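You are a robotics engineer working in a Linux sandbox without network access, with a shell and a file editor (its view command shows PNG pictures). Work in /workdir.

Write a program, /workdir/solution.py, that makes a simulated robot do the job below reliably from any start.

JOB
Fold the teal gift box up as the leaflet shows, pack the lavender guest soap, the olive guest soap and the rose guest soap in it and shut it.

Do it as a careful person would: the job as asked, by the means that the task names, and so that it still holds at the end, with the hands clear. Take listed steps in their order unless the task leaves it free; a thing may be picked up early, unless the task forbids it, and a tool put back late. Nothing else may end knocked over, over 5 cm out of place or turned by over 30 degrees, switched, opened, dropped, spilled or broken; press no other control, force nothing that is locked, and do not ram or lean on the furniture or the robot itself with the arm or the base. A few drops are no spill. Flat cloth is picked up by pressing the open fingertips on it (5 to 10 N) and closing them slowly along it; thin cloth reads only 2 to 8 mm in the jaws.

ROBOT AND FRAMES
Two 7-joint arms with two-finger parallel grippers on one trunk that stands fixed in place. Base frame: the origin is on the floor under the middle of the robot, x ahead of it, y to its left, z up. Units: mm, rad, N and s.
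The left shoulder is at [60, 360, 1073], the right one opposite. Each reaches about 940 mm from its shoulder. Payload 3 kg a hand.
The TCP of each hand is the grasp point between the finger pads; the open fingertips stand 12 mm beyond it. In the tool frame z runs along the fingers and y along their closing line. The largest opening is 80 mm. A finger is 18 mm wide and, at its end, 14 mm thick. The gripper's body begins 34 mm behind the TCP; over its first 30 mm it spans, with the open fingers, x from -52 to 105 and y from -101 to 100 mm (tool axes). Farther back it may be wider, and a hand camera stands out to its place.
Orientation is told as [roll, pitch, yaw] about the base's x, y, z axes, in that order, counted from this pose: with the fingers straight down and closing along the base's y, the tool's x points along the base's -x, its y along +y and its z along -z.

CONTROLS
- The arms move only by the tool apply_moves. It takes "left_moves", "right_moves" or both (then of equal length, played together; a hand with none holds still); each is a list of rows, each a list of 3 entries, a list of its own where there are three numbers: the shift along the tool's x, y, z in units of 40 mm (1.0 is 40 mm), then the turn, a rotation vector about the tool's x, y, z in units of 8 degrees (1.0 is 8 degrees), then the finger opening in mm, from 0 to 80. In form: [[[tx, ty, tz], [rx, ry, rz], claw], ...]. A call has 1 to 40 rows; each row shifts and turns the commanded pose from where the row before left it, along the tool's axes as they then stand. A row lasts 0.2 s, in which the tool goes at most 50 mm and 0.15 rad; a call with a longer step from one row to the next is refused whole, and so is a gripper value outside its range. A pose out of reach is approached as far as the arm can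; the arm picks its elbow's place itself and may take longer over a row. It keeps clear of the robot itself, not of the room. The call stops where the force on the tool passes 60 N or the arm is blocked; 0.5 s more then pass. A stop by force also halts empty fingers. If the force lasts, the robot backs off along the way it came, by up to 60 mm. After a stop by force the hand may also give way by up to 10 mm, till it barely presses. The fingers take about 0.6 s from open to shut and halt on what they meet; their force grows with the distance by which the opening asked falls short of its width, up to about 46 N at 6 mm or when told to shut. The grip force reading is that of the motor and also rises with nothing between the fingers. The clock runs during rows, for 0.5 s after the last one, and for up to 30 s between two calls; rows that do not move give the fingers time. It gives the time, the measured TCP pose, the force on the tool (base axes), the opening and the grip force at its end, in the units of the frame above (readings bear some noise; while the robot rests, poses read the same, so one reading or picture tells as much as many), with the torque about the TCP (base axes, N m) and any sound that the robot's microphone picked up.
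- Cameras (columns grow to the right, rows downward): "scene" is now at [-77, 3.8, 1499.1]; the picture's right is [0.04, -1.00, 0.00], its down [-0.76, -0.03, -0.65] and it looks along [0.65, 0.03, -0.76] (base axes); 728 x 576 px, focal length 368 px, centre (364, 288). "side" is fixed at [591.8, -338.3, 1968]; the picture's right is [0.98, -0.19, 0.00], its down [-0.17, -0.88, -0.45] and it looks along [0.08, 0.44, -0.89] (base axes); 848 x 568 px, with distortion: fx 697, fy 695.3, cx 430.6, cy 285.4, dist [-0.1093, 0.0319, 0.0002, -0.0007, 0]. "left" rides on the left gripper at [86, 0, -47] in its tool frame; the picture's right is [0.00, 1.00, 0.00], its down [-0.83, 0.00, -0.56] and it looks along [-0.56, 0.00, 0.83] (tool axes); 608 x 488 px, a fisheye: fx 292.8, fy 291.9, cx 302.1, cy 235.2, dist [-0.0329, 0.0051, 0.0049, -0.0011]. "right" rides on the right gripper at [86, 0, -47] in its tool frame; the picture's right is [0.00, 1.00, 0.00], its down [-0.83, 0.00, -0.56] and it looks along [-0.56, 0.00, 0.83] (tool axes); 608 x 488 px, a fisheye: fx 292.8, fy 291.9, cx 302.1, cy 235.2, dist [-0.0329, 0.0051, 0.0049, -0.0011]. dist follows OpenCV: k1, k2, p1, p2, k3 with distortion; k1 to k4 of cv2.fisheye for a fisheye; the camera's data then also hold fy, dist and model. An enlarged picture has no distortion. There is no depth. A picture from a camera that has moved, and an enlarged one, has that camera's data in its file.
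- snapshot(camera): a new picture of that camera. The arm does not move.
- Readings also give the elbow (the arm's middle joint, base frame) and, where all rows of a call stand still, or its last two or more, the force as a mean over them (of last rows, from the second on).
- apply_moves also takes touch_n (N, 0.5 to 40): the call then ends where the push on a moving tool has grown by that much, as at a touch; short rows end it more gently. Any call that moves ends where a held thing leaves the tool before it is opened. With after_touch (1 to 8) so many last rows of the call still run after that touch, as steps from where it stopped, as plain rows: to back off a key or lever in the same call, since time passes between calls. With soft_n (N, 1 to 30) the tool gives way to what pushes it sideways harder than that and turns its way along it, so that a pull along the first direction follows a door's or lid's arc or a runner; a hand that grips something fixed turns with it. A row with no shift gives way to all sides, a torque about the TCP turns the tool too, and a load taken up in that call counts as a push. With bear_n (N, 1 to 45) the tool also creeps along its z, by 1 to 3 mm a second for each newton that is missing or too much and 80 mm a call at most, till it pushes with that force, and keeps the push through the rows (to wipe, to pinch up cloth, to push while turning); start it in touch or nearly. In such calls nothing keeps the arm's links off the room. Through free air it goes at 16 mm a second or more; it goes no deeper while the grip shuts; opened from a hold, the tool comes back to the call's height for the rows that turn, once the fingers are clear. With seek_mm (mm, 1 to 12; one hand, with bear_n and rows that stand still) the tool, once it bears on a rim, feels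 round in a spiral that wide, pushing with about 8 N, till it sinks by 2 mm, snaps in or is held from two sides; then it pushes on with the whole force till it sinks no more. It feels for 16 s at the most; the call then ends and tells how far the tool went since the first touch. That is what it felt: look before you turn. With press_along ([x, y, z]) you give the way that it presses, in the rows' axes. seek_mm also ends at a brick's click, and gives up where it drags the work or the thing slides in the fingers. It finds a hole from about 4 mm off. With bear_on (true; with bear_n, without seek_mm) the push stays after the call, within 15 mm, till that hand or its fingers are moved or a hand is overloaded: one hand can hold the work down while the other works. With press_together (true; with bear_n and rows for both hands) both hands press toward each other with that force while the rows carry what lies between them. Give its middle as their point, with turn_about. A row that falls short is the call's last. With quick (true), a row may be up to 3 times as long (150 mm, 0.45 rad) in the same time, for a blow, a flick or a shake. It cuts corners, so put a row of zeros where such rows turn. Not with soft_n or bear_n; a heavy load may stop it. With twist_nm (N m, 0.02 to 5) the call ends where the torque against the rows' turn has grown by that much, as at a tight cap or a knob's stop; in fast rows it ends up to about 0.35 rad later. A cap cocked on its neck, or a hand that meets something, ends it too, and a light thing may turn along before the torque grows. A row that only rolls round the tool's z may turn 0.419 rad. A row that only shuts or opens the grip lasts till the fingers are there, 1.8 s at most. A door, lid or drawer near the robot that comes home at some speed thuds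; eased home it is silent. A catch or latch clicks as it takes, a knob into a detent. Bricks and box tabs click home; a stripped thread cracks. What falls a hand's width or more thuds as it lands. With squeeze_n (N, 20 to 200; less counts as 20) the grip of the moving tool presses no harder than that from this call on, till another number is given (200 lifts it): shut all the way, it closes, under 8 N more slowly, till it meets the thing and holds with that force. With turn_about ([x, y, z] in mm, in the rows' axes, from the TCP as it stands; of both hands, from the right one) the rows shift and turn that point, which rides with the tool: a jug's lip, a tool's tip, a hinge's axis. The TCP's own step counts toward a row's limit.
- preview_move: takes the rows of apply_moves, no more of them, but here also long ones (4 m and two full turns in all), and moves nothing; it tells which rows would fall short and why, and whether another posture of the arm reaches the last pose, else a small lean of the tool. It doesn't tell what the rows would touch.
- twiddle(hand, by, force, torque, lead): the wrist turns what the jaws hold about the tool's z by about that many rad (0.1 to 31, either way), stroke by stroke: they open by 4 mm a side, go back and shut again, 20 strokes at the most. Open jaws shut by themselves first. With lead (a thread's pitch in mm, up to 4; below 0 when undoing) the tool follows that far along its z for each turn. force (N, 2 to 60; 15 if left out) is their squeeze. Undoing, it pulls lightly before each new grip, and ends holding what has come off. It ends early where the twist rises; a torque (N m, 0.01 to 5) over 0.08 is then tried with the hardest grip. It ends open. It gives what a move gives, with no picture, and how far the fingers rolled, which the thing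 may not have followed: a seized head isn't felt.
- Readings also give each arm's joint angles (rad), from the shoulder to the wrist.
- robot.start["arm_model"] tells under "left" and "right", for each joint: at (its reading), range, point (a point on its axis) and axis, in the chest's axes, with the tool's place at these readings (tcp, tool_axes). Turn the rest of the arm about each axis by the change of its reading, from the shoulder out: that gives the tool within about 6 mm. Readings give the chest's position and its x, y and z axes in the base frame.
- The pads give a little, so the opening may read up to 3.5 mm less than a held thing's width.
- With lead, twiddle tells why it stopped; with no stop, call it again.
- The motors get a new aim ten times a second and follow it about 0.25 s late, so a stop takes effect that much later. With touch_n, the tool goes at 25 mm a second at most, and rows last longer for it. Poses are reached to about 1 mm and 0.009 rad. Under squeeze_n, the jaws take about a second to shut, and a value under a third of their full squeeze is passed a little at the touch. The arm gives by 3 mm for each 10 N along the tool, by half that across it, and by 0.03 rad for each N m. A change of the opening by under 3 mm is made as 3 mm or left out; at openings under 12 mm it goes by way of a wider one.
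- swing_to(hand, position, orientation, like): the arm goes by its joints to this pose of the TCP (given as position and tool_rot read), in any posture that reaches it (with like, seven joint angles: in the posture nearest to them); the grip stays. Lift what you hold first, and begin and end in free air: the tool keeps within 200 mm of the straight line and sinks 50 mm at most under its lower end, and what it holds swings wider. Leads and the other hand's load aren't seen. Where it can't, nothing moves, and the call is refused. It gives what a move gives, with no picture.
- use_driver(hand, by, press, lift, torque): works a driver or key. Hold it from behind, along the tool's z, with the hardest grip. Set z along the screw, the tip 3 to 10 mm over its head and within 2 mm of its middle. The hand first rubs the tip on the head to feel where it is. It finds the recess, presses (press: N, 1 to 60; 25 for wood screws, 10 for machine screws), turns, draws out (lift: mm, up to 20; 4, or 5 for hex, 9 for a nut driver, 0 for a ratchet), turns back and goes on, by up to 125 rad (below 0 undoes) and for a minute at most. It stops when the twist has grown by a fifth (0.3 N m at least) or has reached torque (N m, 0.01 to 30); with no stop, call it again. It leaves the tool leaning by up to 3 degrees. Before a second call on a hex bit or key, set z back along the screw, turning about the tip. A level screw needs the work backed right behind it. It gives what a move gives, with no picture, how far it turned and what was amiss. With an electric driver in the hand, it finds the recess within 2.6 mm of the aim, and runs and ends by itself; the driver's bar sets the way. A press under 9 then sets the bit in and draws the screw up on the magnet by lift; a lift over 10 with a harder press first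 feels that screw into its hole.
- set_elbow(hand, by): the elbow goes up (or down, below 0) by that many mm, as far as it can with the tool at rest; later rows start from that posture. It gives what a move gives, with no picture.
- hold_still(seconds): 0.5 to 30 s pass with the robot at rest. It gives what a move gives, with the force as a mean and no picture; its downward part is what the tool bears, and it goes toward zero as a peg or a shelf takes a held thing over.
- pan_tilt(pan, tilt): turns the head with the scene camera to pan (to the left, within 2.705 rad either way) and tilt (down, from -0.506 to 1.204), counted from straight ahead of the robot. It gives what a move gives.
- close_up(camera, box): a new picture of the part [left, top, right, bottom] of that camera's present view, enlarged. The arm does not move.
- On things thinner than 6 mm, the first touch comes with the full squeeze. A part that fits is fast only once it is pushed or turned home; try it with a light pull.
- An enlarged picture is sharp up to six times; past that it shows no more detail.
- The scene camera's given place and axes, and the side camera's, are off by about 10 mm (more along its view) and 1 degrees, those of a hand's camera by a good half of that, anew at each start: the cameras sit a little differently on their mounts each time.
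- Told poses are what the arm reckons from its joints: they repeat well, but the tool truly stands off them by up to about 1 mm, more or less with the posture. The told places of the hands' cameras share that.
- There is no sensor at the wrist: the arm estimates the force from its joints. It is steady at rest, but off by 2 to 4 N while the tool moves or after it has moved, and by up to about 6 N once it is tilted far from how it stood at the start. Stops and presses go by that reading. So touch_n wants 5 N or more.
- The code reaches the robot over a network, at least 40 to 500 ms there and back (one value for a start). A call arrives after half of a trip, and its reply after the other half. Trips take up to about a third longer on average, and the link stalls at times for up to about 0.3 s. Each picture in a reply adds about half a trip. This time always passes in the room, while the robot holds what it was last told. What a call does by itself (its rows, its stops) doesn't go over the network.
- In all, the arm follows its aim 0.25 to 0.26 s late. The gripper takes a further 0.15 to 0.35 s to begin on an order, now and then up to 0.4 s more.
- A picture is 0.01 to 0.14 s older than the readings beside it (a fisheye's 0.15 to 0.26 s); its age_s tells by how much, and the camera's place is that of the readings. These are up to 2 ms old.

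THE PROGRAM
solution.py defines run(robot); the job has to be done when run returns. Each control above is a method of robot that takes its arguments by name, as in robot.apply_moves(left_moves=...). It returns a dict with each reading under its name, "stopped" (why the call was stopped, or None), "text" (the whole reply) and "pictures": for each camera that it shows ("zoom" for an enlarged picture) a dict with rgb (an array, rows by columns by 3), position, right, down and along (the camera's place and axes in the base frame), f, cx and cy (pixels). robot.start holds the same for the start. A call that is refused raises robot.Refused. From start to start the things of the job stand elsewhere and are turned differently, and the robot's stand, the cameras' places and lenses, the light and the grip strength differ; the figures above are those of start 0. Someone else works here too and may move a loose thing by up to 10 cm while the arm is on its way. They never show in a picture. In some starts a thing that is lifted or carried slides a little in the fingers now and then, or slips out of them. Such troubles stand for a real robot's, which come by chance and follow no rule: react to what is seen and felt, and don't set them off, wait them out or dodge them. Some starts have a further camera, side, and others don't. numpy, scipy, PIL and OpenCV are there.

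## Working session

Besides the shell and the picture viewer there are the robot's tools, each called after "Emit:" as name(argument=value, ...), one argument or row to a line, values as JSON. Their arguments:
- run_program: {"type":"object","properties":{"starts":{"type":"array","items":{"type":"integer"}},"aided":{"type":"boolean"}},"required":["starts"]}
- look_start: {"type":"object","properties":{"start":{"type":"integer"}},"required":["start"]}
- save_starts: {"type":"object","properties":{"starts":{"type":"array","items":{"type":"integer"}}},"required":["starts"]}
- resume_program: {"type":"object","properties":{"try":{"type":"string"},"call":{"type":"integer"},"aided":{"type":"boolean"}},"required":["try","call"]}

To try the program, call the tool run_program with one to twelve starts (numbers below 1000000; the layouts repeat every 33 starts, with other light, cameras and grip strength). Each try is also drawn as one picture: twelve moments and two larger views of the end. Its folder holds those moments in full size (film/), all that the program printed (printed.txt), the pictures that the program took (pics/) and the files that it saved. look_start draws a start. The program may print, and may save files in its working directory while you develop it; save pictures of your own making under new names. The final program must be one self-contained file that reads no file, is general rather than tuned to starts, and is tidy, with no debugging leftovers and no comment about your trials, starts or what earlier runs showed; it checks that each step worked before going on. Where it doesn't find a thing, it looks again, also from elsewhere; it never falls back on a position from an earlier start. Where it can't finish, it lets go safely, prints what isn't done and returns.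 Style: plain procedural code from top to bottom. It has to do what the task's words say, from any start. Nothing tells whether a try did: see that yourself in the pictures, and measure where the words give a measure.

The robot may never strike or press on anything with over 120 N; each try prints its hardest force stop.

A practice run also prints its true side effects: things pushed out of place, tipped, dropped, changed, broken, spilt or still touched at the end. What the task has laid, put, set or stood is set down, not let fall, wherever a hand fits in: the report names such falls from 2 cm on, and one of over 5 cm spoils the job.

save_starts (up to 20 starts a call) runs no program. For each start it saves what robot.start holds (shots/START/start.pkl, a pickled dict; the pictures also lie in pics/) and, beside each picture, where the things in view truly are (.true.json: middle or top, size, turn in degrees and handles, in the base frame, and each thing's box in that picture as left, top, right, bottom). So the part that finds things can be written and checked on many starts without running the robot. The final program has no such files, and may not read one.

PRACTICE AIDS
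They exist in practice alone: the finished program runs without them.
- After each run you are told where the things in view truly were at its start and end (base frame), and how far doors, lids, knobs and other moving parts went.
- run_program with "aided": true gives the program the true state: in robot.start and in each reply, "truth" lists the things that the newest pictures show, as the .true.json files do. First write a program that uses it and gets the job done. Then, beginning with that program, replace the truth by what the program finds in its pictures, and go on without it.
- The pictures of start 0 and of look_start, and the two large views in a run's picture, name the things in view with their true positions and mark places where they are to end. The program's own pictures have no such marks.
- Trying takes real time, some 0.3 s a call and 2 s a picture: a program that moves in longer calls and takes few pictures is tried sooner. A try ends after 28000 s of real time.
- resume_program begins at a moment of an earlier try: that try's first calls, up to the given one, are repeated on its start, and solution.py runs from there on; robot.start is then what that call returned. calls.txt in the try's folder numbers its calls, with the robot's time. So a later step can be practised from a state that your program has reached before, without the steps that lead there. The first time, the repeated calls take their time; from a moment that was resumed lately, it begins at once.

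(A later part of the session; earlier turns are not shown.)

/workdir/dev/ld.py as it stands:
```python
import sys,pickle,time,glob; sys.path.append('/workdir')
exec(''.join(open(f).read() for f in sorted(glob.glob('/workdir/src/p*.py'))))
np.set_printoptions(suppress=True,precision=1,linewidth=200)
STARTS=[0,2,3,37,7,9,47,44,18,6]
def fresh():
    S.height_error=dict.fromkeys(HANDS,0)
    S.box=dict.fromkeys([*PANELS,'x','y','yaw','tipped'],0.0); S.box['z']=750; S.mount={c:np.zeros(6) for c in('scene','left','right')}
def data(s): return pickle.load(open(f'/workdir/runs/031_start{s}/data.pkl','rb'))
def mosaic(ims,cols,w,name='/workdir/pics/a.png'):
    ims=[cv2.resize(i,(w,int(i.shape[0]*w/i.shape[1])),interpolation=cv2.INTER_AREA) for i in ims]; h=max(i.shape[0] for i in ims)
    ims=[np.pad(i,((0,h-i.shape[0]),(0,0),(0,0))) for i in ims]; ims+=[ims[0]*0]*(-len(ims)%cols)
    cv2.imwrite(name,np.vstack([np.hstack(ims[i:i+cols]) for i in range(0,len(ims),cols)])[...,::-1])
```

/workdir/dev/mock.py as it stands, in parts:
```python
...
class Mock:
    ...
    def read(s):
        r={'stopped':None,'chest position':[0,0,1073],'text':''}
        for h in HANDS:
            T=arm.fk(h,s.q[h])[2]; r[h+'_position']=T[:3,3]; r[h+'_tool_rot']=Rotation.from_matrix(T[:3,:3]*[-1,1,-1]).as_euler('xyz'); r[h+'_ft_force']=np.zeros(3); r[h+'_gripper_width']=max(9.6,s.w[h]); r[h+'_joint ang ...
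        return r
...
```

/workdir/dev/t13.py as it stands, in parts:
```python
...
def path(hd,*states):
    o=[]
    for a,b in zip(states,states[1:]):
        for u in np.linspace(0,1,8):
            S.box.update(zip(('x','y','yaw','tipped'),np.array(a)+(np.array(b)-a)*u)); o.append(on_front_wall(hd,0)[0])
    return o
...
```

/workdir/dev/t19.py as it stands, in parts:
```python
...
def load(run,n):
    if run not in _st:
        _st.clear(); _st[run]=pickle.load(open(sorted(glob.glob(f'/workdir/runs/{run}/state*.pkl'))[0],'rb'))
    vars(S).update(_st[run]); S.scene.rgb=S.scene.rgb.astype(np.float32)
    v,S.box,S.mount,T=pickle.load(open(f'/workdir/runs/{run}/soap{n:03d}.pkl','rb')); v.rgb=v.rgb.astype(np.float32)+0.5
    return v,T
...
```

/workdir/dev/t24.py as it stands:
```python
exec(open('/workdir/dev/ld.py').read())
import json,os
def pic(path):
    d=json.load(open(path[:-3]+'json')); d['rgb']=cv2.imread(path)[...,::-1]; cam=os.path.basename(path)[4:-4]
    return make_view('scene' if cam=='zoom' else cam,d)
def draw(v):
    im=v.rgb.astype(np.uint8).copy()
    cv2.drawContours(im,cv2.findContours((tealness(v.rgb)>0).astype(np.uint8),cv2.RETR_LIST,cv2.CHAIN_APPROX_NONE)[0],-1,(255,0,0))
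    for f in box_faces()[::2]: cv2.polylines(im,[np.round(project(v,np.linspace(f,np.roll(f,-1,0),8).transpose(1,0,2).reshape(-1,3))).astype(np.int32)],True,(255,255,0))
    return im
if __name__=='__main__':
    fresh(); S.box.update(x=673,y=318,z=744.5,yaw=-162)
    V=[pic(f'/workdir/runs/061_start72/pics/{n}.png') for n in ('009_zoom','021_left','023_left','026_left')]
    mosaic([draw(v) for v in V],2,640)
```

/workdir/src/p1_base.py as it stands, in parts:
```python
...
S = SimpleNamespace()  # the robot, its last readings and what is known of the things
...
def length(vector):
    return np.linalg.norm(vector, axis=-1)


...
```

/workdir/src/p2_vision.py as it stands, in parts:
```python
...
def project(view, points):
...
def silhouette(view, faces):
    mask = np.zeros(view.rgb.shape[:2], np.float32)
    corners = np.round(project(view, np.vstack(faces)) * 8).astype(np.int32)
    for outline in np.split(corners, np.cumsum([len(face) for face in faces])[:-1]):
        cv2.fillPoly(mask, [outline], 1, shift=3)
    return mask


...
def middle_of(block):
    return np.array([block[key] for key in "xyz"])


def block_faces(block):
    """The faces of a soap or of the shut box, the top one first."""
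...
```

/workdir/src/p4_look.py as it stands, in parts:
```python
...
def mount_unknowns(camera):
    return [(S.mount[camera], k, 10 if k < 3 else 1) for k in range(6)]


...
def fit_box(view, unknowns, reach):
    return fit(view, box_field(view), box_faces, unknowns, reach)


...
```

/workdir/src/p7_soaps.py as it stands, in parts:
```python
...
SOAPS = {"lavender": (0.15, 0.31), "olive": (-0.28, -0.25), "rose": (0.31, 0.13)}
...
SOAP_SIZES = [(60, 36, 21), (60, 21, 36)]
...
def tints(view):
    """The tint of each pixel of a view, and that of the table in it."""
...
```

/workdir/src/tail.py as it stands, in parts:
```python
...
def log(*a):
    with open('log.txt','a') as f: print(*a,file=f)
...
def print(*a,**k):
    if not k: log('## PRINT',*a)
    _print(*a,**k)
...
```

```bash
cd /workdir; grep -m1 -B9 '## PRINT' runs/071_start433/log.txt | cut -c1-220; grep -h '## right' runs/071*/log.txt | tr '\n' ' '; cat > dev/t33.py <<'E'
exec(open('/workdir/dev/t24.py').read().split("\nif __name")[0])
raw=lambda c: np.log((c[..., ::2] + 4) / (c[..., 1:2] + 4))
def extremes():
    for d in sorted(glob.glob('/workdir/runs/07[12]_*')):
        s=int(d.split('start')[1]); vars(S).update(pickle.load(open(sorted(glob.glob(d+'/state*'))[-1],'rb'))); S.scene.rgb=S.scene.rgb.astype(np.float32)+.5
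        T={}
        for k in (s,s%33,s%33+33):
          for f in glob.glob(f'/workdir/shots/{k}/pics/*.true.json'):
            t=json.load(open(f))
            for t in (t if isinstance(t,list) else t['things']): T.setdefault(t['name'],t)
        truth={n:dict(zip('xy',T[n+' guest soap']['centre']),z=S.box['z']+20.5,yaw=T[n+' guest soap']['yaw'],size=SOAP_SIZES[0]) for n in SOAPS}
        if os.path.exists(d+'/views.pkl'):
            V=pickle.load(open(d+'/views.pkl','rb'))
            for _,v in V: v.rgb=v.rgb.astype(np.float32)
        else:
            P=sorted(glob.glob(d+'/pics/*.png')); R=[p for p in P if 'right' in p][1:6]
            V=[('tile',pic(p)) for p in P if 'zoom' in p and p<R[0]][2:]+list(zip(['high','box',*SOAPS],map(pic,R)))
            fit_box(V[-4][1], mount_unknowns("right"), 30)
        yield s,truth,V
if __name__=='__main__':
    np.set_printoptions(precision=2); ims=[]
    for s,truth,V in extremes():
        tile=min((v for t,v in V if t=='tile'),key=lambda v:length(project(v,middle_of(truth['olive']))-np.array(v.rgb.shape[1::-1])/2))
        hv=dict(V)['rose']
        p=project(tile,middle_of(truth['olive'])).astype(int); ims+=[cv2.getRectSubPix(tile.rgb.astype(np.uint8),(400,320),p.astype(float)),hv.rgb.astype(np.uint8)]
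        o=[s,'room',np.median(raw(S.scene.rgb),(0,1))]
        for cam in 'sh':
            o+=['|']
            for n in ('lavender','rose'):
                v=tile if cam=='s' else dict(V)[n]
                m=cv2.erode(silhouette(v,block_faces(truth[n])[:1]),np.ones((5,5)))>0; c=np.median(v.rgb[m],0); o+=[raw(c),int(c.max())]
            o+=['T',tints(v)[1]]
        print(*o)
    mosaic(ims,6,300)
E
python dev/t33.py
```

```text
41 t53 /soap_views/view_from_above/travel/swing swing right [ 0.6  0.6  0.1  1.5 -0.   1.  -1.7]
42 t54 _soaps/soap_views/view_from_above/travel R [ 73.3 154.1 199.5] F [1 1 1] g80.0
43 t54 oaps/soap_views/view_from_above/snapshot
44 t57 map_soaps/view_from_above/travel R [ 96.1 122.6 185.8] F [1 2 2] g80.0
45 t57 map_soaps/view_from_above/snapshot
## right 0.9166666666666666
46 t63 map_soaps/travel R [-139.   361.5   98.3] F [-1 -1  5] g80.0
47 t63 map_soaps/snapshot
48 t66 map_soaps/travel R [-109.1  370.2  104.1] F [0 2 3] g80.0 SHORT:row 11 (row 11: the arm is stretched; short by 1.0 mm and 0.087 rad)
## PRINT map_soaps: the right hand did not get where it was sent (it fell short)
## right 0.9556962025316456 ## right 0.950920245398773 ## right 0.9446153846153846 ## right 0.9966666666666667 ## right 0.9318181818181818 ## right 0.99375 ## right 0.987460815047022 ## right 0.9331103678929766 ## right 0.9937888198757764 ## right 0.9166666666666666 ## right 0.9215686274509803 ## right 0.9233333333333333 ## right 0.9210526315789473 ## right 0.9906832298136646 ## right 0.9688581314878892 20 room [ 0.01 -0.01] | [0.15 0.21] 255 [0.09 0.09] 255 T [ 0.11 -0.32] | [0.2 0.4] 138 [0.43 0.22] 169 T [ 0.25 -0.17]
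344 room [ 0.02 -0.09] | [0.14 0.22] 207 [0.3  0.05] 253 T [ 0.19 -0.39] | [0.33 0.29] 142 [0.48 0.1 ] 240 T [ 0.29 -0.18]
346 room [ 0.02 -0.05] | [0.15 0.22] 198 [0.3  0.02] 196 T [ 0.19 -0.21] | [0.2 0.2] 132 [0.39 0.01] 204 T [ 0.23 -0.24]
368 room [ 0.19 -0.11] | [0.32 0.17] 185 [ 0.46 -0.04] 244 T [ 0.29 -0.31] | [0.25 0.27] 88 [0.46 0.  ] 126 T [ 0.19 -0.31]
375 room [ 0.01 -0.05] | [0.15 0.25] 223 [0.2  0.06] 254 T [ 0.29 -0.17] | [0.24 0.29] 164 [0.45 0.11] 195 T [ 0.39 -0.12]
377 room [0.04 0.  ] | [0.21 0.32] 240 [0.26 0.1 ] 254 T [ 0.29 -0.18] | [0.22 0.47] 192 [0.39 0.26] 208 T [0.26 0.  ]
397 room [ 0.08 -0.1 ] | [0.2  0.21] 171 [0.39 0.07] 234 T [ 0.23 -0.5 ] | [0.23 0.32] 127 [0.46 0.09] 126 T [ 0.17 -0.51]
404 room [-0.09 -0.02] | [0.05 0.16] 255 [0.06 0.06] 255 T [ 0.1  -0.14] | [0.14 0.26] 198 [0.32 0.12] 249 T [ 0.19 -0.12]
409 room [0.15 0.01] | [0.3  0.33] 212 [0.41 0.15] 255 T [ 0.28 -0.37] | [0.21 0.34] 187 [0.39 0.16] 216 T [ 0.18 -0.35]
433 room [0.04 0.04] | [0.18 0.38] 210 [0.35 0.2 ] 240 T [ 0.34 -0.09] | [0.09 0.31] 192 [0.24 0.16] 204 T [ 0.21 -0.1 ]
443 room [0.11 0.  ] | [0.24 0.32] 211 [0.38 0.13] 250 T [ 0.41 -0.15] | [0.24 0.33] 169 [0.38 0.15] 210 T [ 0.31 -0.09]
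450 room [-0.11  0.05] | [0.01 0.33] 180 [0.16 0.14] 172 T [-0.02 -0.39] | [0.08 0.29] 153 [0.24 0.08] 179 T [ 0.04 -0.39]
```

View /workdir/pics/a.png

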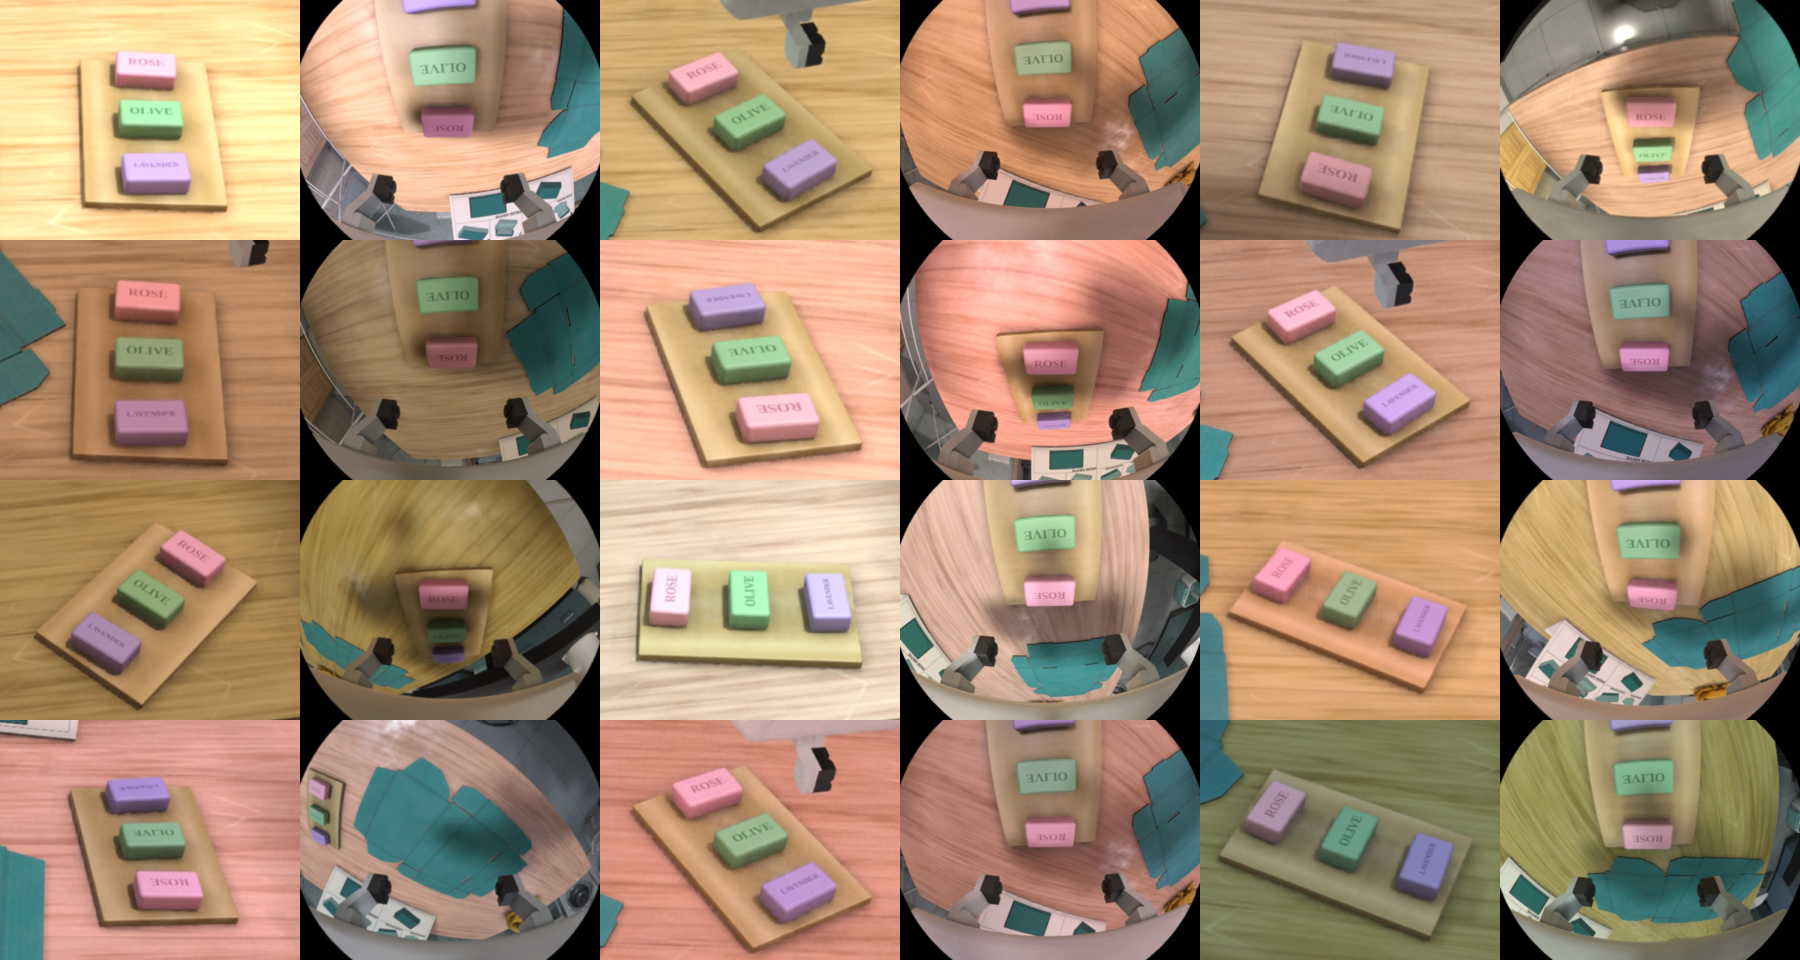

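```bash
cd /workdir && cat src/p7_soaps.py
```

```text
# ---------------------------------------------------------------- the soaps

# Tints are the logarithms of red and of blue over green.
SOAPS = {"lavender": (0.15, 0.31), "olive": (-0.28, -0.25), "rose": (0.31, 0.13)}
SURROUNDINGS = [(0.17, -0.25), (0.18, -0.5), (0, 0), (-0.67, 0), (-0.35, 0)]  # wood, grey things and the box
SOAP_SIZES = [(60, 36, 21), (60, 21, 36)]
BOARD_THICKNESS = 10
BETWEEN_EARS = 30  # farther from the box's middle, opening fingers would wedge against a back ear


def in_box(point):
    return (abs(carried(np.linalg.inv(ground_frame()), point)[:2]) < (90, 52)).all()


def tints(view):
    """The tint of each pixel of a view, and that of the table in it."""
    tint = np.log((view.rgb[..., ::2] + 4) / (view.rgb[..., 1:2] + 4))
    bare = MAP_CORNER + CELL * np.argwhere((S.inside > 30) & (S.room > 60))[::5, ::-1]
    pixels = project(view, np.insert(bare.astype(float), 2, S.box["z"], -1))[None]
    colours = sample(view.rgb, pixels, 0)
    seen = (colours.min(-1) > 30) & (tealness(colours) < 0)
    return tint, np.median(sample(tint, pixels, 0)[seen], 0) if seen.any() else SURROUNDINGS[0]


def overexposed(view):
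    """The places of a view that are redder than the camera can show."""
    return view.rgb[..., 0] > 248


def true_tints(view):
    """A view's tints without its camera's colour cast. The whole room, as the scene camera shows it, is grey."""
    (room, table), (tint, table_here) = tints(S.scene), tints(view)
    tint += table - table_here - np.median(room, (0, 1))
    tint[overexposed(view), 0] = np.clip(3 * tint[overexposed(view), 0], 0, SOAPS["rose"][0])
    return tint


def likeness(tint, colour, other_soaps):
    """Above zero where a tint is nearer to this colour than to those of the surroundings and these soaps."""
    others = SURROUNDINGS + [SOAPS[name] for name in other_soaps]
    return (np.min([length(tint - rival) for rival in others], 0) - length(tint - colour)).astype(np.float32)


def own_colour(view, tint, name):
    """A soap's tint in this very view if it lies where it was last seen, else its usual one."""
    if name in S.soaps:
        top = tint[silhouette(view, block_faces(S.soaps[name])[:1]) > 0]
        if len(top) and length(np.median(top, 0) - SOAPS[name]) < 0.2:
            return np.median(top, 0)
    return SOAPS[name]


def soap_patches(view, name):
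    """The patches of a view that may be this soap: the middle, the part in its own colour, all of it and its field."""
    tint = true_tints(view)
    like = likeness(tint, own_colour(view, tint, name), SOAPS.keys() - {name}) > 0
    _, labels, stats, centres = cv2.connectedComponentsWithStats(broad_parts(like & (view.rgb.max(-1) > 40), 5))
    cut_off = np.union1d(labels[[0, -1]], labels[:, [0, -1]])
    for label in 1 + np.argsort(-stats[1:, cv2.CC_STAT_AREA])[:8]:
        core, middle = labels == label, seen_at(view, centres[label], S.box["z"] + 20)
        area = core.sum() * scale(view, middle) ** 2
        if label in cut_off or not 700 < area < 6000 or mapped(S.inside, middle[:2]) < -20:
            continue
        # A soap's shaded sides can have another soap's colour, so only its neighbours' colours bound it.
        neighbours = {other_name for other_name, soap in S.soaps.items() if length(middle_of(soap) - middle) < 65}
        field = likeness(tint, np.median(tint[core], 0), neighbours - {name})
        parts = cv2.connectedComponents(broad_parts((field > 0) | core, 5))[1]
        whole = parts == parts[core].max()
        votes = like[whole & ~overexposed(view)]
        if votes.sum() >= 0.4 * len(votes):
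            yield centres[label], core, whole, field


def spot_soap(view, name):
    """The soap as a view shows it, or None."""
    best = (0, None)
    for centre, core, whole, field in soap_patches(view, name):
        packed = in_box(seen_at(view, centre, S.box["z"] + 20))
        ground = S.box["z"] + (CARD if packed else BOARD_THICKNESS)
        for size, yaw in product(SOAP_SIZES, range(0, 180, 45)):
            soap = dict(zip("xyz", seen_at(view, centre, ground + size[2] / 2)), yaw=yaw, size=size)
            height = [] if view.camera == "scene" else [(soap, "z", 3)]
            score = fit(view, field, partial(block_faces, soap), place_unknowns(soap) + height, 16)
            score += overlap(view, block_faces(soap), whole) - 0.05 * SOAP_SIZES.index(size)
            top = silhouette(view, block_faces(soap)[:1]) > 0
            if core[top].sum() > top.sum() / 2:
                best = best_of([best, (score - (1.0 if packed else 1.25), soap)])
    return best[1]


def soap_views(name):
    """Close views of the table, from where the soap was last seen outward, and then views from the hands."""
    park(*HANDS)
    tiles = np.mgrid[450:1000:250, -750:800:250].reshape(2, -1).T
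    tiles = tiles[mapped(S.inside, tiles) > -100]
    last = middle_of(S.soaps[name])[:2] if name in S.soaps else box_place()[:2]
    for tile in [last] + sorted(tiles, key=lambda tile: length(tile - last)):
        yield close_up(np.array([[*tile, S.box["z"]]]), 210)
    for beside_box in ((0, 0, 0), (150, -60, 0), (0, -150, 0)):
        yield view_from_above("right", carried(ground_frame(), beside_box), turn=90, height=200)
    yield from (view for view in views_of_the_table() if view.camera != "scene")


def find_soap(name):
    for view in soap_views(name):
        soap = spot_soap(view, name)
        if soap:
            S.soaps[name] = soap
            return middle_of(soap)
    raise Stuck(f"the {name} soap is not to be seen")


def map_soaps():
    """Adds the soaps to the map of the table, in which their colours may not stand out."""
    taken = np.zeros(S.room.shape, np.uint8)
    for name in SOAPS:
        find_soap(name)
        outline = (block_faces(S.soaps[name])[0][:, :2] - MAP_CORNER) / CELL
        cv2.fillConvexPoly(taken, np.round(outline).astype(np.int32), 1)
    S.room = np.minimum(S.room, distance_from(taken > 0) + 2 * CELL)
    park(*HANDS)


def arm_stretch(hand, pose):
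    """The distance from the shoulder to the wrist."""
    out = carried(pose, (0, 0, -207)) - [*SHOULDER[hand], S.read["chest position"][2]]
    return np.hypot(out @ pose[:3, 2], length(out @ pose[:3, :2]) - 88)


def crowding(pose, opening, points):
    """How far these points reach into the hand or into a margin round it."""
    x, y, z = carried(np.linalg.inv(pose), points).T
    behind_tips = TIP[2] - z
    thickness = np.interp(behind_tips, [0, 34], [FINGER_THICKNESS, 25.5])
    fingers = [FINGER_HALF_WIDTH - abs(x), opening / 2 + thickness - abs(y), behind_tips]
    palm = [35 - abs(x), 102 - abs(y), behind_tips - 46]
    camera = [81 - abs(x - 29), 45 - abs(y), behind_tips - 46]
    return max(0, 4 + np.min([fingers, palm, camera], 1).max())


def choose_grasp(name, hands):
    """The grasp on a soap that keeps clearest of other things and is as upright as the arm's reach allows."""
    soap, grasps = S.soaps[name], []
    faces = box_faces() + [block_faces(S.soaps[other_name])[0] for other_name in S.soaps if other_name != name]
    edges = np.vstack([np.linspace(face, np.roll(face, 1, 0), 20).reshape(-1, 3) for face in faces])
    edges = edges[np.argsort(length(edges - middle_of(soap)))[:1500]]
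    places = {depth: free_place(name, depth / 2) for depth in soap["size"][:2]}
    for turn, lean, sideways, gap in product((-90, 90, 0, 180), range(-8, 41, 4), range(-12, 13, 4), (20, 9)):
        width, depth = soap["size"][:2] if turn % 180 else soap["size"][1::-1]
        height = max(8 - soap["size"][2] / 2, soap["size"][2] / 2 - 16) + abs(lean) / 12
        aside = places[depth] - np.clip(places[depth], -BETWEEN_EARS, BETWEEN_EARS)
        aside = np.clip(aside, 6 - depth / 2, depth / 2 - 6)
        pose, opening = spot((aside, 0, height), attitude(0, (-lean, sideways)), width + gap,
                             within=frame(middle_of(soap), (soap["yaw"] + turn) * UP))
        cost = abs(lean) + 2 * abs(sideways) + 12 * crowding(pose, opening, edges) - 2.5 * width - gap
        for hand in hands:
            stretch, twist = arm_stretch(hand, pose), abs(wrist_turn(hand, pose))
            strain = 5 * max(0, stretch - 698) + 5 * max(0, twist - 150) + twist / 60 + stretch / 50
            grasps.append(SimpleNamespace(cost=cost + strain, hand=hand, pose=pose, opening=opening, lean=lean,
                                          size=(depth, width, soap["size"][2])))
    return min(grasps, key=lambda grasp: grasp.cost)


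def short_of(grasp, distance, opening=None):
    return grasp.pose @ frame((0, 0, -distance)), grasp.opening if opening is None else opening


def holds(grasp):
    width = S.read[grasp.hand + "_gripper_width"]
    return width > 17 and abs(width - grasp.size[1]) < 17


def take_soap(name):
    """Looks at the soap from close by and takes it."""
    for _ in range(4):
        grasp = choose_grasp(name, HANDS)
        park(other(grasp.hand))
        travel(grasp.hand, short_of(grasp, 90, 80), elbow_out=False)
        soap = spot_soap(snapshot(grasp.hand), name)
        if soap is None:
            break
        earlier, S.soaps[name] = grasp, soap
        grasp = choose_grasp(name, [grasp.hand])
        if length(grasp.pose[:3, 3] - earlier.pose[:3, 3]) > 25:
            continue
        travel(grasp.hand, short_of(grasp, 70), 70)
        go(grasp.hand, short_of(grasp, 45))
        if not move(grasp.hand, short_of(grasp, 0), step=5, touch_n=8):
            move(grasp.hand, shifted(grasp.hand, 2 * UP))
            if length(tool(grasp.hand)[:3, 3] - grasp.pose[:3, 3]) > 8:
                raise Stuck(f"the fingers did not get down beside the {name} soap")
        grip(grasp.hand, 0)
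        if not holds(grasp):
            raise Stuck(f"the fingers did not get the {name} soap")
        grasp.middle = carried(np.linalg.inv(tool(grasp.hand)), middle_of(soap)) * [1, 0, 1]
        return grasp
    raise Stuck(f"the {name} soap is not where it was seen")


def free_place(name, half_width):
    """The x in the box at which a soap keeps clear of the other soaps, and of the sides where the wings go."""
    places = np.arange(half_width - 80, 81 - half_width)
    gaps = [np.full(len(places), 6)]
    for other_name, soap in S.soaps.items():
        if other_name != name and in_box(middle_of(soap)):
            x = carried(np.linalg.inv(ground_frame()), block_faces(soap)[0])[:, 0]
            gaps.append(np.maximum(x.min() - places, places - x.max()) - half_width)
    return places[np.argmax(np.min(gaps, 0) - np.maximum(abs(places) - 42, 0) / 5 + places / 100)]


def lay_soap(name, grasp):
    """Carries the held soap low over the front wall and sets it down in the box."""
    def over(heading, height):
        return spot((x, 7, height), attitude(heading), 0, grasp.middle)

    # A soap that was taken at a slant comes down on one edge and settles away from the camera.
    hand, lean, (half_width, _, half_height) = grasp.hand, grasp.lean, np.array(grasp.size) / 2
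    x = free_place(name, half_width) - half_width * (1 - cos(lean)) * np.sign(lean) - half_height * sin(lean)
    hang = half_height * cos(lean) + half_width * abs(sin(lean))
    low = RIM + hang + 10
    go(hand, (tool(hand) @ frame((0, 0, -30)), 0), step=10)
    behind_box = where(hand)[1] > 30
    travel(hand, over(heading_of(tool(hand)[:3, 0]) - S.box["yaw"], low), None if behind_box else low)
    travel(hand, over(180, low), RIM)
    if not holds(grasp):
        raise Stuck(f"the {name} soap slipped out of the fingers")
    move(hand, over(180, CARD + hang - 1), step=4, touch_n=10)
    if not holds(grasp) or where(hand, grasp.middle)[2] > hang + 30:
        raise Stuck(f"the {name} soap was not set down in the box")
    width = S.read[hand + "_gripper_width"]
    grip(hand, min(80, width + 6))
    move(hand, shifted(hand, 20 * UP), step=5)
    if grip(hand, width - 14) > width - 8:
        raise Stuck("the box came up with the fingers")
    rise(hand, 85)


def pack_soap(name):
    """Lays a soap in the box. One that has fallen in is taken up once more to be set in its place."""
    for other_name in sorted(SOAPS.keys() - S.settled - {name}):
        find_soap(other_name)
    if in_box(find_soap(name)):
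        if name in S.settled:
            return
        S.settled.add(name)
    grasp = take_soap(name)
    try:
        lay_soap(name, grasp)
    except Stuck:
        grip(grasp.hand, S.opening[grasp.hand])
        if holds(grasp):
            travel(grasp.hand, short_of(grasp, 90, 0))
            move(grasp.hand, short_of(grasp, 0, 0), step=5, touch_n=8)
        raise
    S.settled.add(name)
    look()
    if not in_box(find_soap(name)):
        raise Stuck(f"the {name} soap is not in the box")


def check_soaps():
    for name in SOAPS:
        pack_soap(name)
```

```bash
cd /workdir && cat dev/t33.py; echo ------; cat dev/t21.py; echo -----; cat dev/ld.py; echo ----; cat dev/t32.py; cat b.sh; ls src
```

```text
exec(open('/workdir/dev/t24.py').read().split("\nif __name")[0])
raw=lambda c: np.log((c[..., ::2] + 4) / (c[..., 1:2] + 4))
def extremes():
    for d in sorted(glob.glob('/workdir/runs/07[12]_*')):
        s=int(d.split('start')[1]); vars(S).update(pickle.load(open(sorted(glob.glob(d+'/state*'))[-1],'rb'))); S.scene.rgb=S.scene.rgb.astype(np.float32)+.5
        T={}
        for k in (s,s%33,s%33+33):
          for f in glob.glob(f'/workdir/shots/{k}/pics/*.true.json'):
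            t=json.load(open(f))
            for t in (t if isinstance(t,list) else t['things']): T.setdefault(t['name'],t)
        truth={n:dict(zip('xy',T[n+' guest soap']['centre']),z=S.box['z']+20.5,yaw=T[n+' guest soap']['yaw'],size=SOAP_SIZES[0]) for n in SOAPS}
        if os.path.exists(d+'/views.pkl'):
            V=pickle.load(open(d+'/views.pkl','rb'))
            for _,v in V: v.rgb=v.rgb.astype(np.float32)
        else:
            P=sorted(glob.glob(d+'/pics/*.png')); R=[p for p in P if 'right' in p][1:6]
            V=[('tile',pic(p)) for p in P if 'zoom' in p and p<R[0]][2:]+list(zip(['high','box',*SOAPS],map(pic,R)))
            fit_box(V[-4][1], mount_unknowns("right"), 30)
        yield s,truth,V
if __name__=='__main__':
    np.set_printoptions(precision=2); ims=[]
    for s,truth,V in extremes():
        tile=min((v for t,v in V if t=='tile'),key=lambda v:length(project(v,middle_of(truth['olive']))-np.array(v.rgb.shape[1::-1])/2))
        hv=dict(V)['rose']
        p=project(tile,middle_of(truth['olive'])).astype(int); ims+=[cv2.getRectSubPix(tile.rgb.astype(np.uint8),(400,320),p.astype(float)),hv.rgb.astype(np.uint8)]
        o=[s,'room',np.median(raw(S.scene.rgb),(0,1))]
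        for cam in 'sh':
            o+=['|']
            for n in ('lavender','rose'):
                v=tile if cam=='s' else dict(V)[n]
                m=cv2.erode(silhouette(v,block_faces(truth[n])[:1]),np.ones((5,5)))>0; c=np.median(v.rgb[m],0); o+=[raw(c),int(c.max())]
            o+=['T',tints(v)[1]]
        print(*o)
    mosaic(ims,6,300)
------
exec(open('/workdir/dev/t20.py').read().split("\nif __name__")[0])
import collections; C=collections.Counter(); E=collections.defaultdict(list)
part=int(sys.argv[1])
for k,(run,n,name,v,t,inview) in enumerate(allcases()):
    if part: v.rgb=np.minimum(255,v.rgb*1.25)
    if (part or not inview) and k%2: continue
    S.soaps={name:{**t,'x':t['x']+3}} if v.camera!='scene' and length(v.pose[:3,3]-middle_of(t))<200 else {}
    r=spot_soap(v,name); kind=('hand' if v.camera!='scene' else 'scene')+('-box' if in_box(middle_of(t)) else '')
    if not inview:
        if r and length(middle_of(r)-middle_of(t))>30: print('FALSE',run,n,name,kind,middle_of(r),middle_of(t))
        continue
    if not r: print('none',run,n,name,kind); C[kind,'none']+=1; continue
    e=middle_of(r)-middle_of(t); C[kind,r['size'][1]]+=1; E[kind].append([length(e[:2]),abs(e[2]),abs(wrap(r['yaw']-t['yaw'],180))])
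    if kind!='scene-box' and (r['size'][1]!=36 or length(e)>7): print('off',run,n,name,kind,e,r['size'])
print(C)
for k in E: print(k,np.mean(E[k],0),np.max(E[k],0))
-----
import sys,pickle,time,glob; sys.path.append('/workdir')
exec(''.join(open(f).read() for f in sorted(glob.glob('/workdir/src/p*.py'))))
np.set_printoptions(suppress=True,precision=1,linewidth=200)
STARTS=[0,2,3,37,7,9,47,44,18,6]
def fresh():
    S.height_error=dict.fromkeys(HANDS,0)
    S.box=dict.fromkeys([*PANELS,'x','y','yaw','tipped'],0.0); S.box['z']=750; S.mount={c:np.zeros(6) for c in('scene','left','right')}
def data(s): return pickle.load(open(f'/workdir/runs/031_start{s}/data.pkl','rb'))
def mosaic(ims,cols,w,name='/workdir/pics/a.png'):
    ims=[cv2.resize(i,(w,int(i.shape[0]*w/i.shape[1])),interpolation=cv2.INTER_AREA) for i in ims]; h=max(i.shape[0] for i in ims)
    ims=[np.pad(i,((0,h-i.shape[0]),(0,0),(0,0))) for i in ims]; ims+=[ims[0]*0]*(-len(ims)%cols)
    cv2.imwrite(name,np.vstack([np.hstack(ims[i:i+cols]) for i in range(0,len(ims),cols)])[...,::-1])
----
exec(open('/workdir/dev/t24.py').read().split("\nif __name")[0])
np.set_printoptions(precision=2)
raw=lambda c: np.log((c[..., ::2] + 4) / (c[..., 1:2] + 4))
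fresh(); R=[]
for d in sorted(glob.glob('/workdir/shots/*'),key=lambda d:int(d.split('/')[-1])):
    s=int(d.split('/')[-1]); v=pic(d+'/pics/000_scene.png'); T=json.load(open(d+'/pics/000_scene.true.json')); T=T if isinstance(T,list) else T['things']
    B=[t for t in T if 'soap' in t['name']] or [t for t in T if 'box' in t['name']]
    if not B: print(s,'nothing'); continue
    c=np.mean([t['centre'] for t in B],0); p=project(v,c).astype(int)
    crop=v.rgb[p[1]-35:p[1]+35,p[0]-50:p[0]+50]
    wood=crop[(raw(crop)[...,1]<-.12)&(raw(crop)[...,0]>-.02)]
    hands=[]
    for h in HANDS:
        w=pic(d+f'/pics/000_{h}.png').rgb; w=w[w.max(-1)>25]; hands+=[np.percentile(w.max(-1),90),*np.median(raw(w),0)]
    R.append((s,np.percentile(wood[:,1],80) if len(wood) else 0,(crop.max(-1)>248).mean(),*np.median(raw(v.rgb),(0,1)),*np.median(raw(wood),0),*hands,crop))
pickle.dump(R,open('/tmp/light.pkl','wb'))
A=np.array([r[:-1] for r in R]); print(len(A))
for k,n in enumerate('woodG clip roomR roomB woodR woodB Lmax LR LB Rmax RR RB'.split(),1):
    o=np.argsort(np.nan_to_num(A[:,k],nan=np.nanmedian(A[:,k]))); print(n,np.nanpercentile(A[:,k],[5,50,95]),'low',[(int(A[i,0]),round(float(A[i,k]),2)) for i in o[:4]],'high',[(int(A[i,0]),round(float(A[i,k]),2)) for i in o[::-1][:9 if k<3 else 4]])
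o=np.argsort(-A[:,2]-A[:,1]/1000); ims=[]
for i in list(o[:32])+list(o[-16:]):
    im=cv2.resize(R[i][-1].astype(np.uint8),(200,140)); cv2.putText(im,str(R[i][0]),(2,14),0,.5,(255,0,0),2); ims.append(im)
mosaic(ims,8,200)
#!/bin/bash
cd /workdir; cat src/p*.py src/tail.py src/$1.py > solution.py; python -c "import ast;ast.parse(open('solution.py').read())"; date
d1.py
m1.py
m2.py
m3.py
p1_base.py
p2_vision.py
p3_table.py
p4_look.py
p5_walls.py
p6_lid.py
p7_soaps.py
p8_run.py
tail.py
```

```bash
cd /workdir && python dev/t33.py; cat dev/t24.py | head -30; echo ....; cat dev/t20.py; cat dev/sub.py
```

```text
20 room [ 0.01 -0.01] | [0.15 0.21] 255 [0.09 0.09] 255 T [ 0.11 -0.32] | [0.2 0.4] 138 [0.43 0.22] 169 T [ 0.25 -0.17]
344 room [ 0.02 -0.09] | [0.14 0.22] 207 [0.3  0.05] 253 T [ 0.19 -0.39] | [0.33 0.29] 142 [0.48 0.1 ] 240 T [ 0.29 -0.18]
346 room [ 0.02 -0.05] | [0.15 0.22] 198 [0.3  0.02] 196 T [ 0.19 -0.21] | [0.2 0.2] 132 [0.39 0.01] 204 T [ 0.23 -0.24]
368 room [ 0.19 -0.11] | [0.32 0.17] 185 [ 0.46 -0.04] 244 T [ 0.29 -0.31] | [0.25 0.27] 88 [0.46 0.  ] 126 T [ 0.19 -0.31]
375 room [ 0.01 -0.05] | [0.15 0.25] 223 [0.2  0.06] 254 T [ 0.29 -0.17] | [0.24 0.29] 164 [0.45 0.11] 195 T [ 0.39 -0.12]
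377 room [0.04 0.  ] | [0.21 0.32] 240 [0.26 0.1 ] 254 T [ 0.29 -0.18] | [0.22 0.47] 192 [0.39 0.26] 208 T [0.26 0.  ]
397 room [ 0.08 -0.1 ] | [0.2  0.21] 171 [0.39 0.07] 234 T [ 0.23 -0.5 ] | [0.23 0.32] 127 [0.46 0.09] 126 T [ 0.17 -0.51]
404 room [-0.09 -0.02] | [0.05 0.16] 255 [0.06 0.06] 255 T [ 0.1  -0.14] | [0.14 0.26] 198 [0.32 0.12] 249 T [ 0.19 -0.12]
409 room [0.15 0.01] | [0.3  0.33] 212 [0.41 0.15] 255 T [ 0.28 -0.37] | [0.21 0.34] 187 [0.39 0.16] 216 T [ 0.18 -0.35]
433 room [0.04 0.04] | [0.18 0.38] 210 [0.35 0.2 ] 240 T [ 0.34 -0.09] | [0.09 0.31] 192 [0.24 0.16] 204 T [ 0.21 -0.1 ]
443 room [0.11 0.  ] | [0.24 0.32] 211 [0.38 0.13] 250 T [ 0.41 -0.15] | [0.24 0.33] 169 [0.38 0.15] 210 T [ 0.31 -0.09]
450 room [-0.11  0.05] | [0.01 0.33] 180 [0.16 0.14] 172 T [-0.02 -0.39] | [0.08 0.29] 153 [0.24 0.08] 179 T [ 0.04 -0.39]
exec(open('/workdir/dev/ld.py').read())
import json,os
def pic(path):
    d=json.load(open(path[:-3]+'json')); d['rgb']=cv2.imread(path)[...,::-1]; cam=os.path.basename(path)[4:-4]
    return make_view('scene' if cam=='zoom' else cam,d)
def draw(v):
    im=v.rgb.astype(np.uint8).copy()
    cv2.drawContours(im,cv2.findContours((tealness(v.rgb)>0).astype(np.uint8),cv2.RETR_LIST,cv2.CHAIN_APPROX_NONE)[0],-1,(255,0,0))
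    for f in box_faces()[::2]: cv2.polylines(im,[np.round(project(v,np.linspace(f,np.roll(f,-1,0),8).transpose(1,0,2).reshape(-1,3))).astype(np.int32)],True,(255,255,0))
    return im
if __name__=='__main__':
    fresh(); S.box.update(x=673,y=318,z=744.5,yaw=-162)
    V=[pic(f'/workdir/runs/061_start72/pics/{n}.png') for n in ('009_zoom','021_left','023_left','026_left')]
    mosaic([draw(v) for v in V],2,640)
....
exec(open('/workdir/dev/t19.py').read().split("\nif __name__")[0])
TRUE={76:[(587,-118,762,143),(540,-173,762,140),(493,-228,762,137)],77:[(659,-68,758,-55),(720,-30,758,-58),(781,9,758,-61)],66:[(842,-42,763,80),(772,-26,763,77),(702,-10,763,74)],67:[(476,-48,767,-125),(533,-92,767,-128),(589,-136,767,-131)],68:[(825,20,756,83),(755,32,756,80),(684,44,756,77)],69:[(590,-342,769,93),(518,-342,769,90),(446,-341,769,87)],70:[(886,-60,755,107),(816,-77,755,104),(746,-95,755,101)],74:[(682,-241,770,-3),(689,-169,770,-6),(696,-97,770,-9)],75:[(695,26,755,136),(643,-23,755,133),(590,-72,755,130)]}
def allcases():
    for d in sorted(glob.glob('/workdir/runs/05[589]_*')+glob.glob('/workdir/runs/060_*')+glob.glob('/workdir/runs/061_start7[67]')):
        run=os.path.basename(d); took=set()
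        for n,name,cam,res in cases(run):
            v,T=load(run,n); t=T.get(name+' guest soap')
            if t: 
                if t.get('tilt',0)>5: continue
                t=(*t['centre'],t['yaw'])
            elif run[:2]=='06' and int(run[-2:]) in TRUE and name not in took:
                t=TRUE[int(run[-2:])][list(SOAPS).index(name)]
                if cam!='scene' and length(v.pose[:3,3]-t[:3])<190: took.add(name)
            else: continue
            t=dict(zip(['x','y','z','yaw'],t),size=(60,36,21)); p=project(v,np.vstack(block_faces(t)))
            inview=(p>0).all() and (p<v.rgb.shape[1::-1]).all()
            yield run,n,name,v,t,inview
if __name__=='__main__':
  np.set_printoptions(precision=2); seen=set()
  for run,n,name,v,t,inview in allcases():
    key=(run,v.camera=='scene')
    if name!='lavender' or not inview or in_box(middle_of(t)) or key in seen: continue
    seen.add(key); ti=true_tints(v); F=block_faces(t); o=[]
    for f in F:
        if in_sight(v,f):
            m=cv2.erode(silhouette(v,[f]),np.ones((5,5)))>0
            if m.sum()>30: o.append(f"{np.median(ti[m],0)} {np.median(v.rgb[m].max(-1)):.0f}")
    s=silhouette(v,F); ring=(cv2.dilate(s,np.ones((21,21)))-cv2.dilate(s,np.ones((9,9))))>0
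    print(run[4:],v.camera,*o,'ring',np.median(ti[ring],0),np.percentile(ti[ring][:,1],95).round(2))
def sub(p,a,b):
    import glob
    p=glob.glob(f'/workdir/src/p{p}_*.py')[0] if isinstance(p,int) else p
    s=open(p).read(); assert s.count(a)==1,(p,a,s.count(a)); open(p,'w').write(s.replace(a,b))
def func(p,name,new):
    import glob,re
    p=glob.glob(f'/workdir/src/p{p}_*.py')[0]; s=open(p).read()
    m=re.search(rf'^def {name}\(.*?(?=^\S|\Z)',s[:],re.S|re.M) 
    a=s.index(f'\ndef {name}(')+1; m=re.search(r'\n\n\n(?=\S)|\n*\Z',s[a:]); b=a+m.start()
    open(p,'w').write(s[:a]+new.strip('\n')+s[b:])
```

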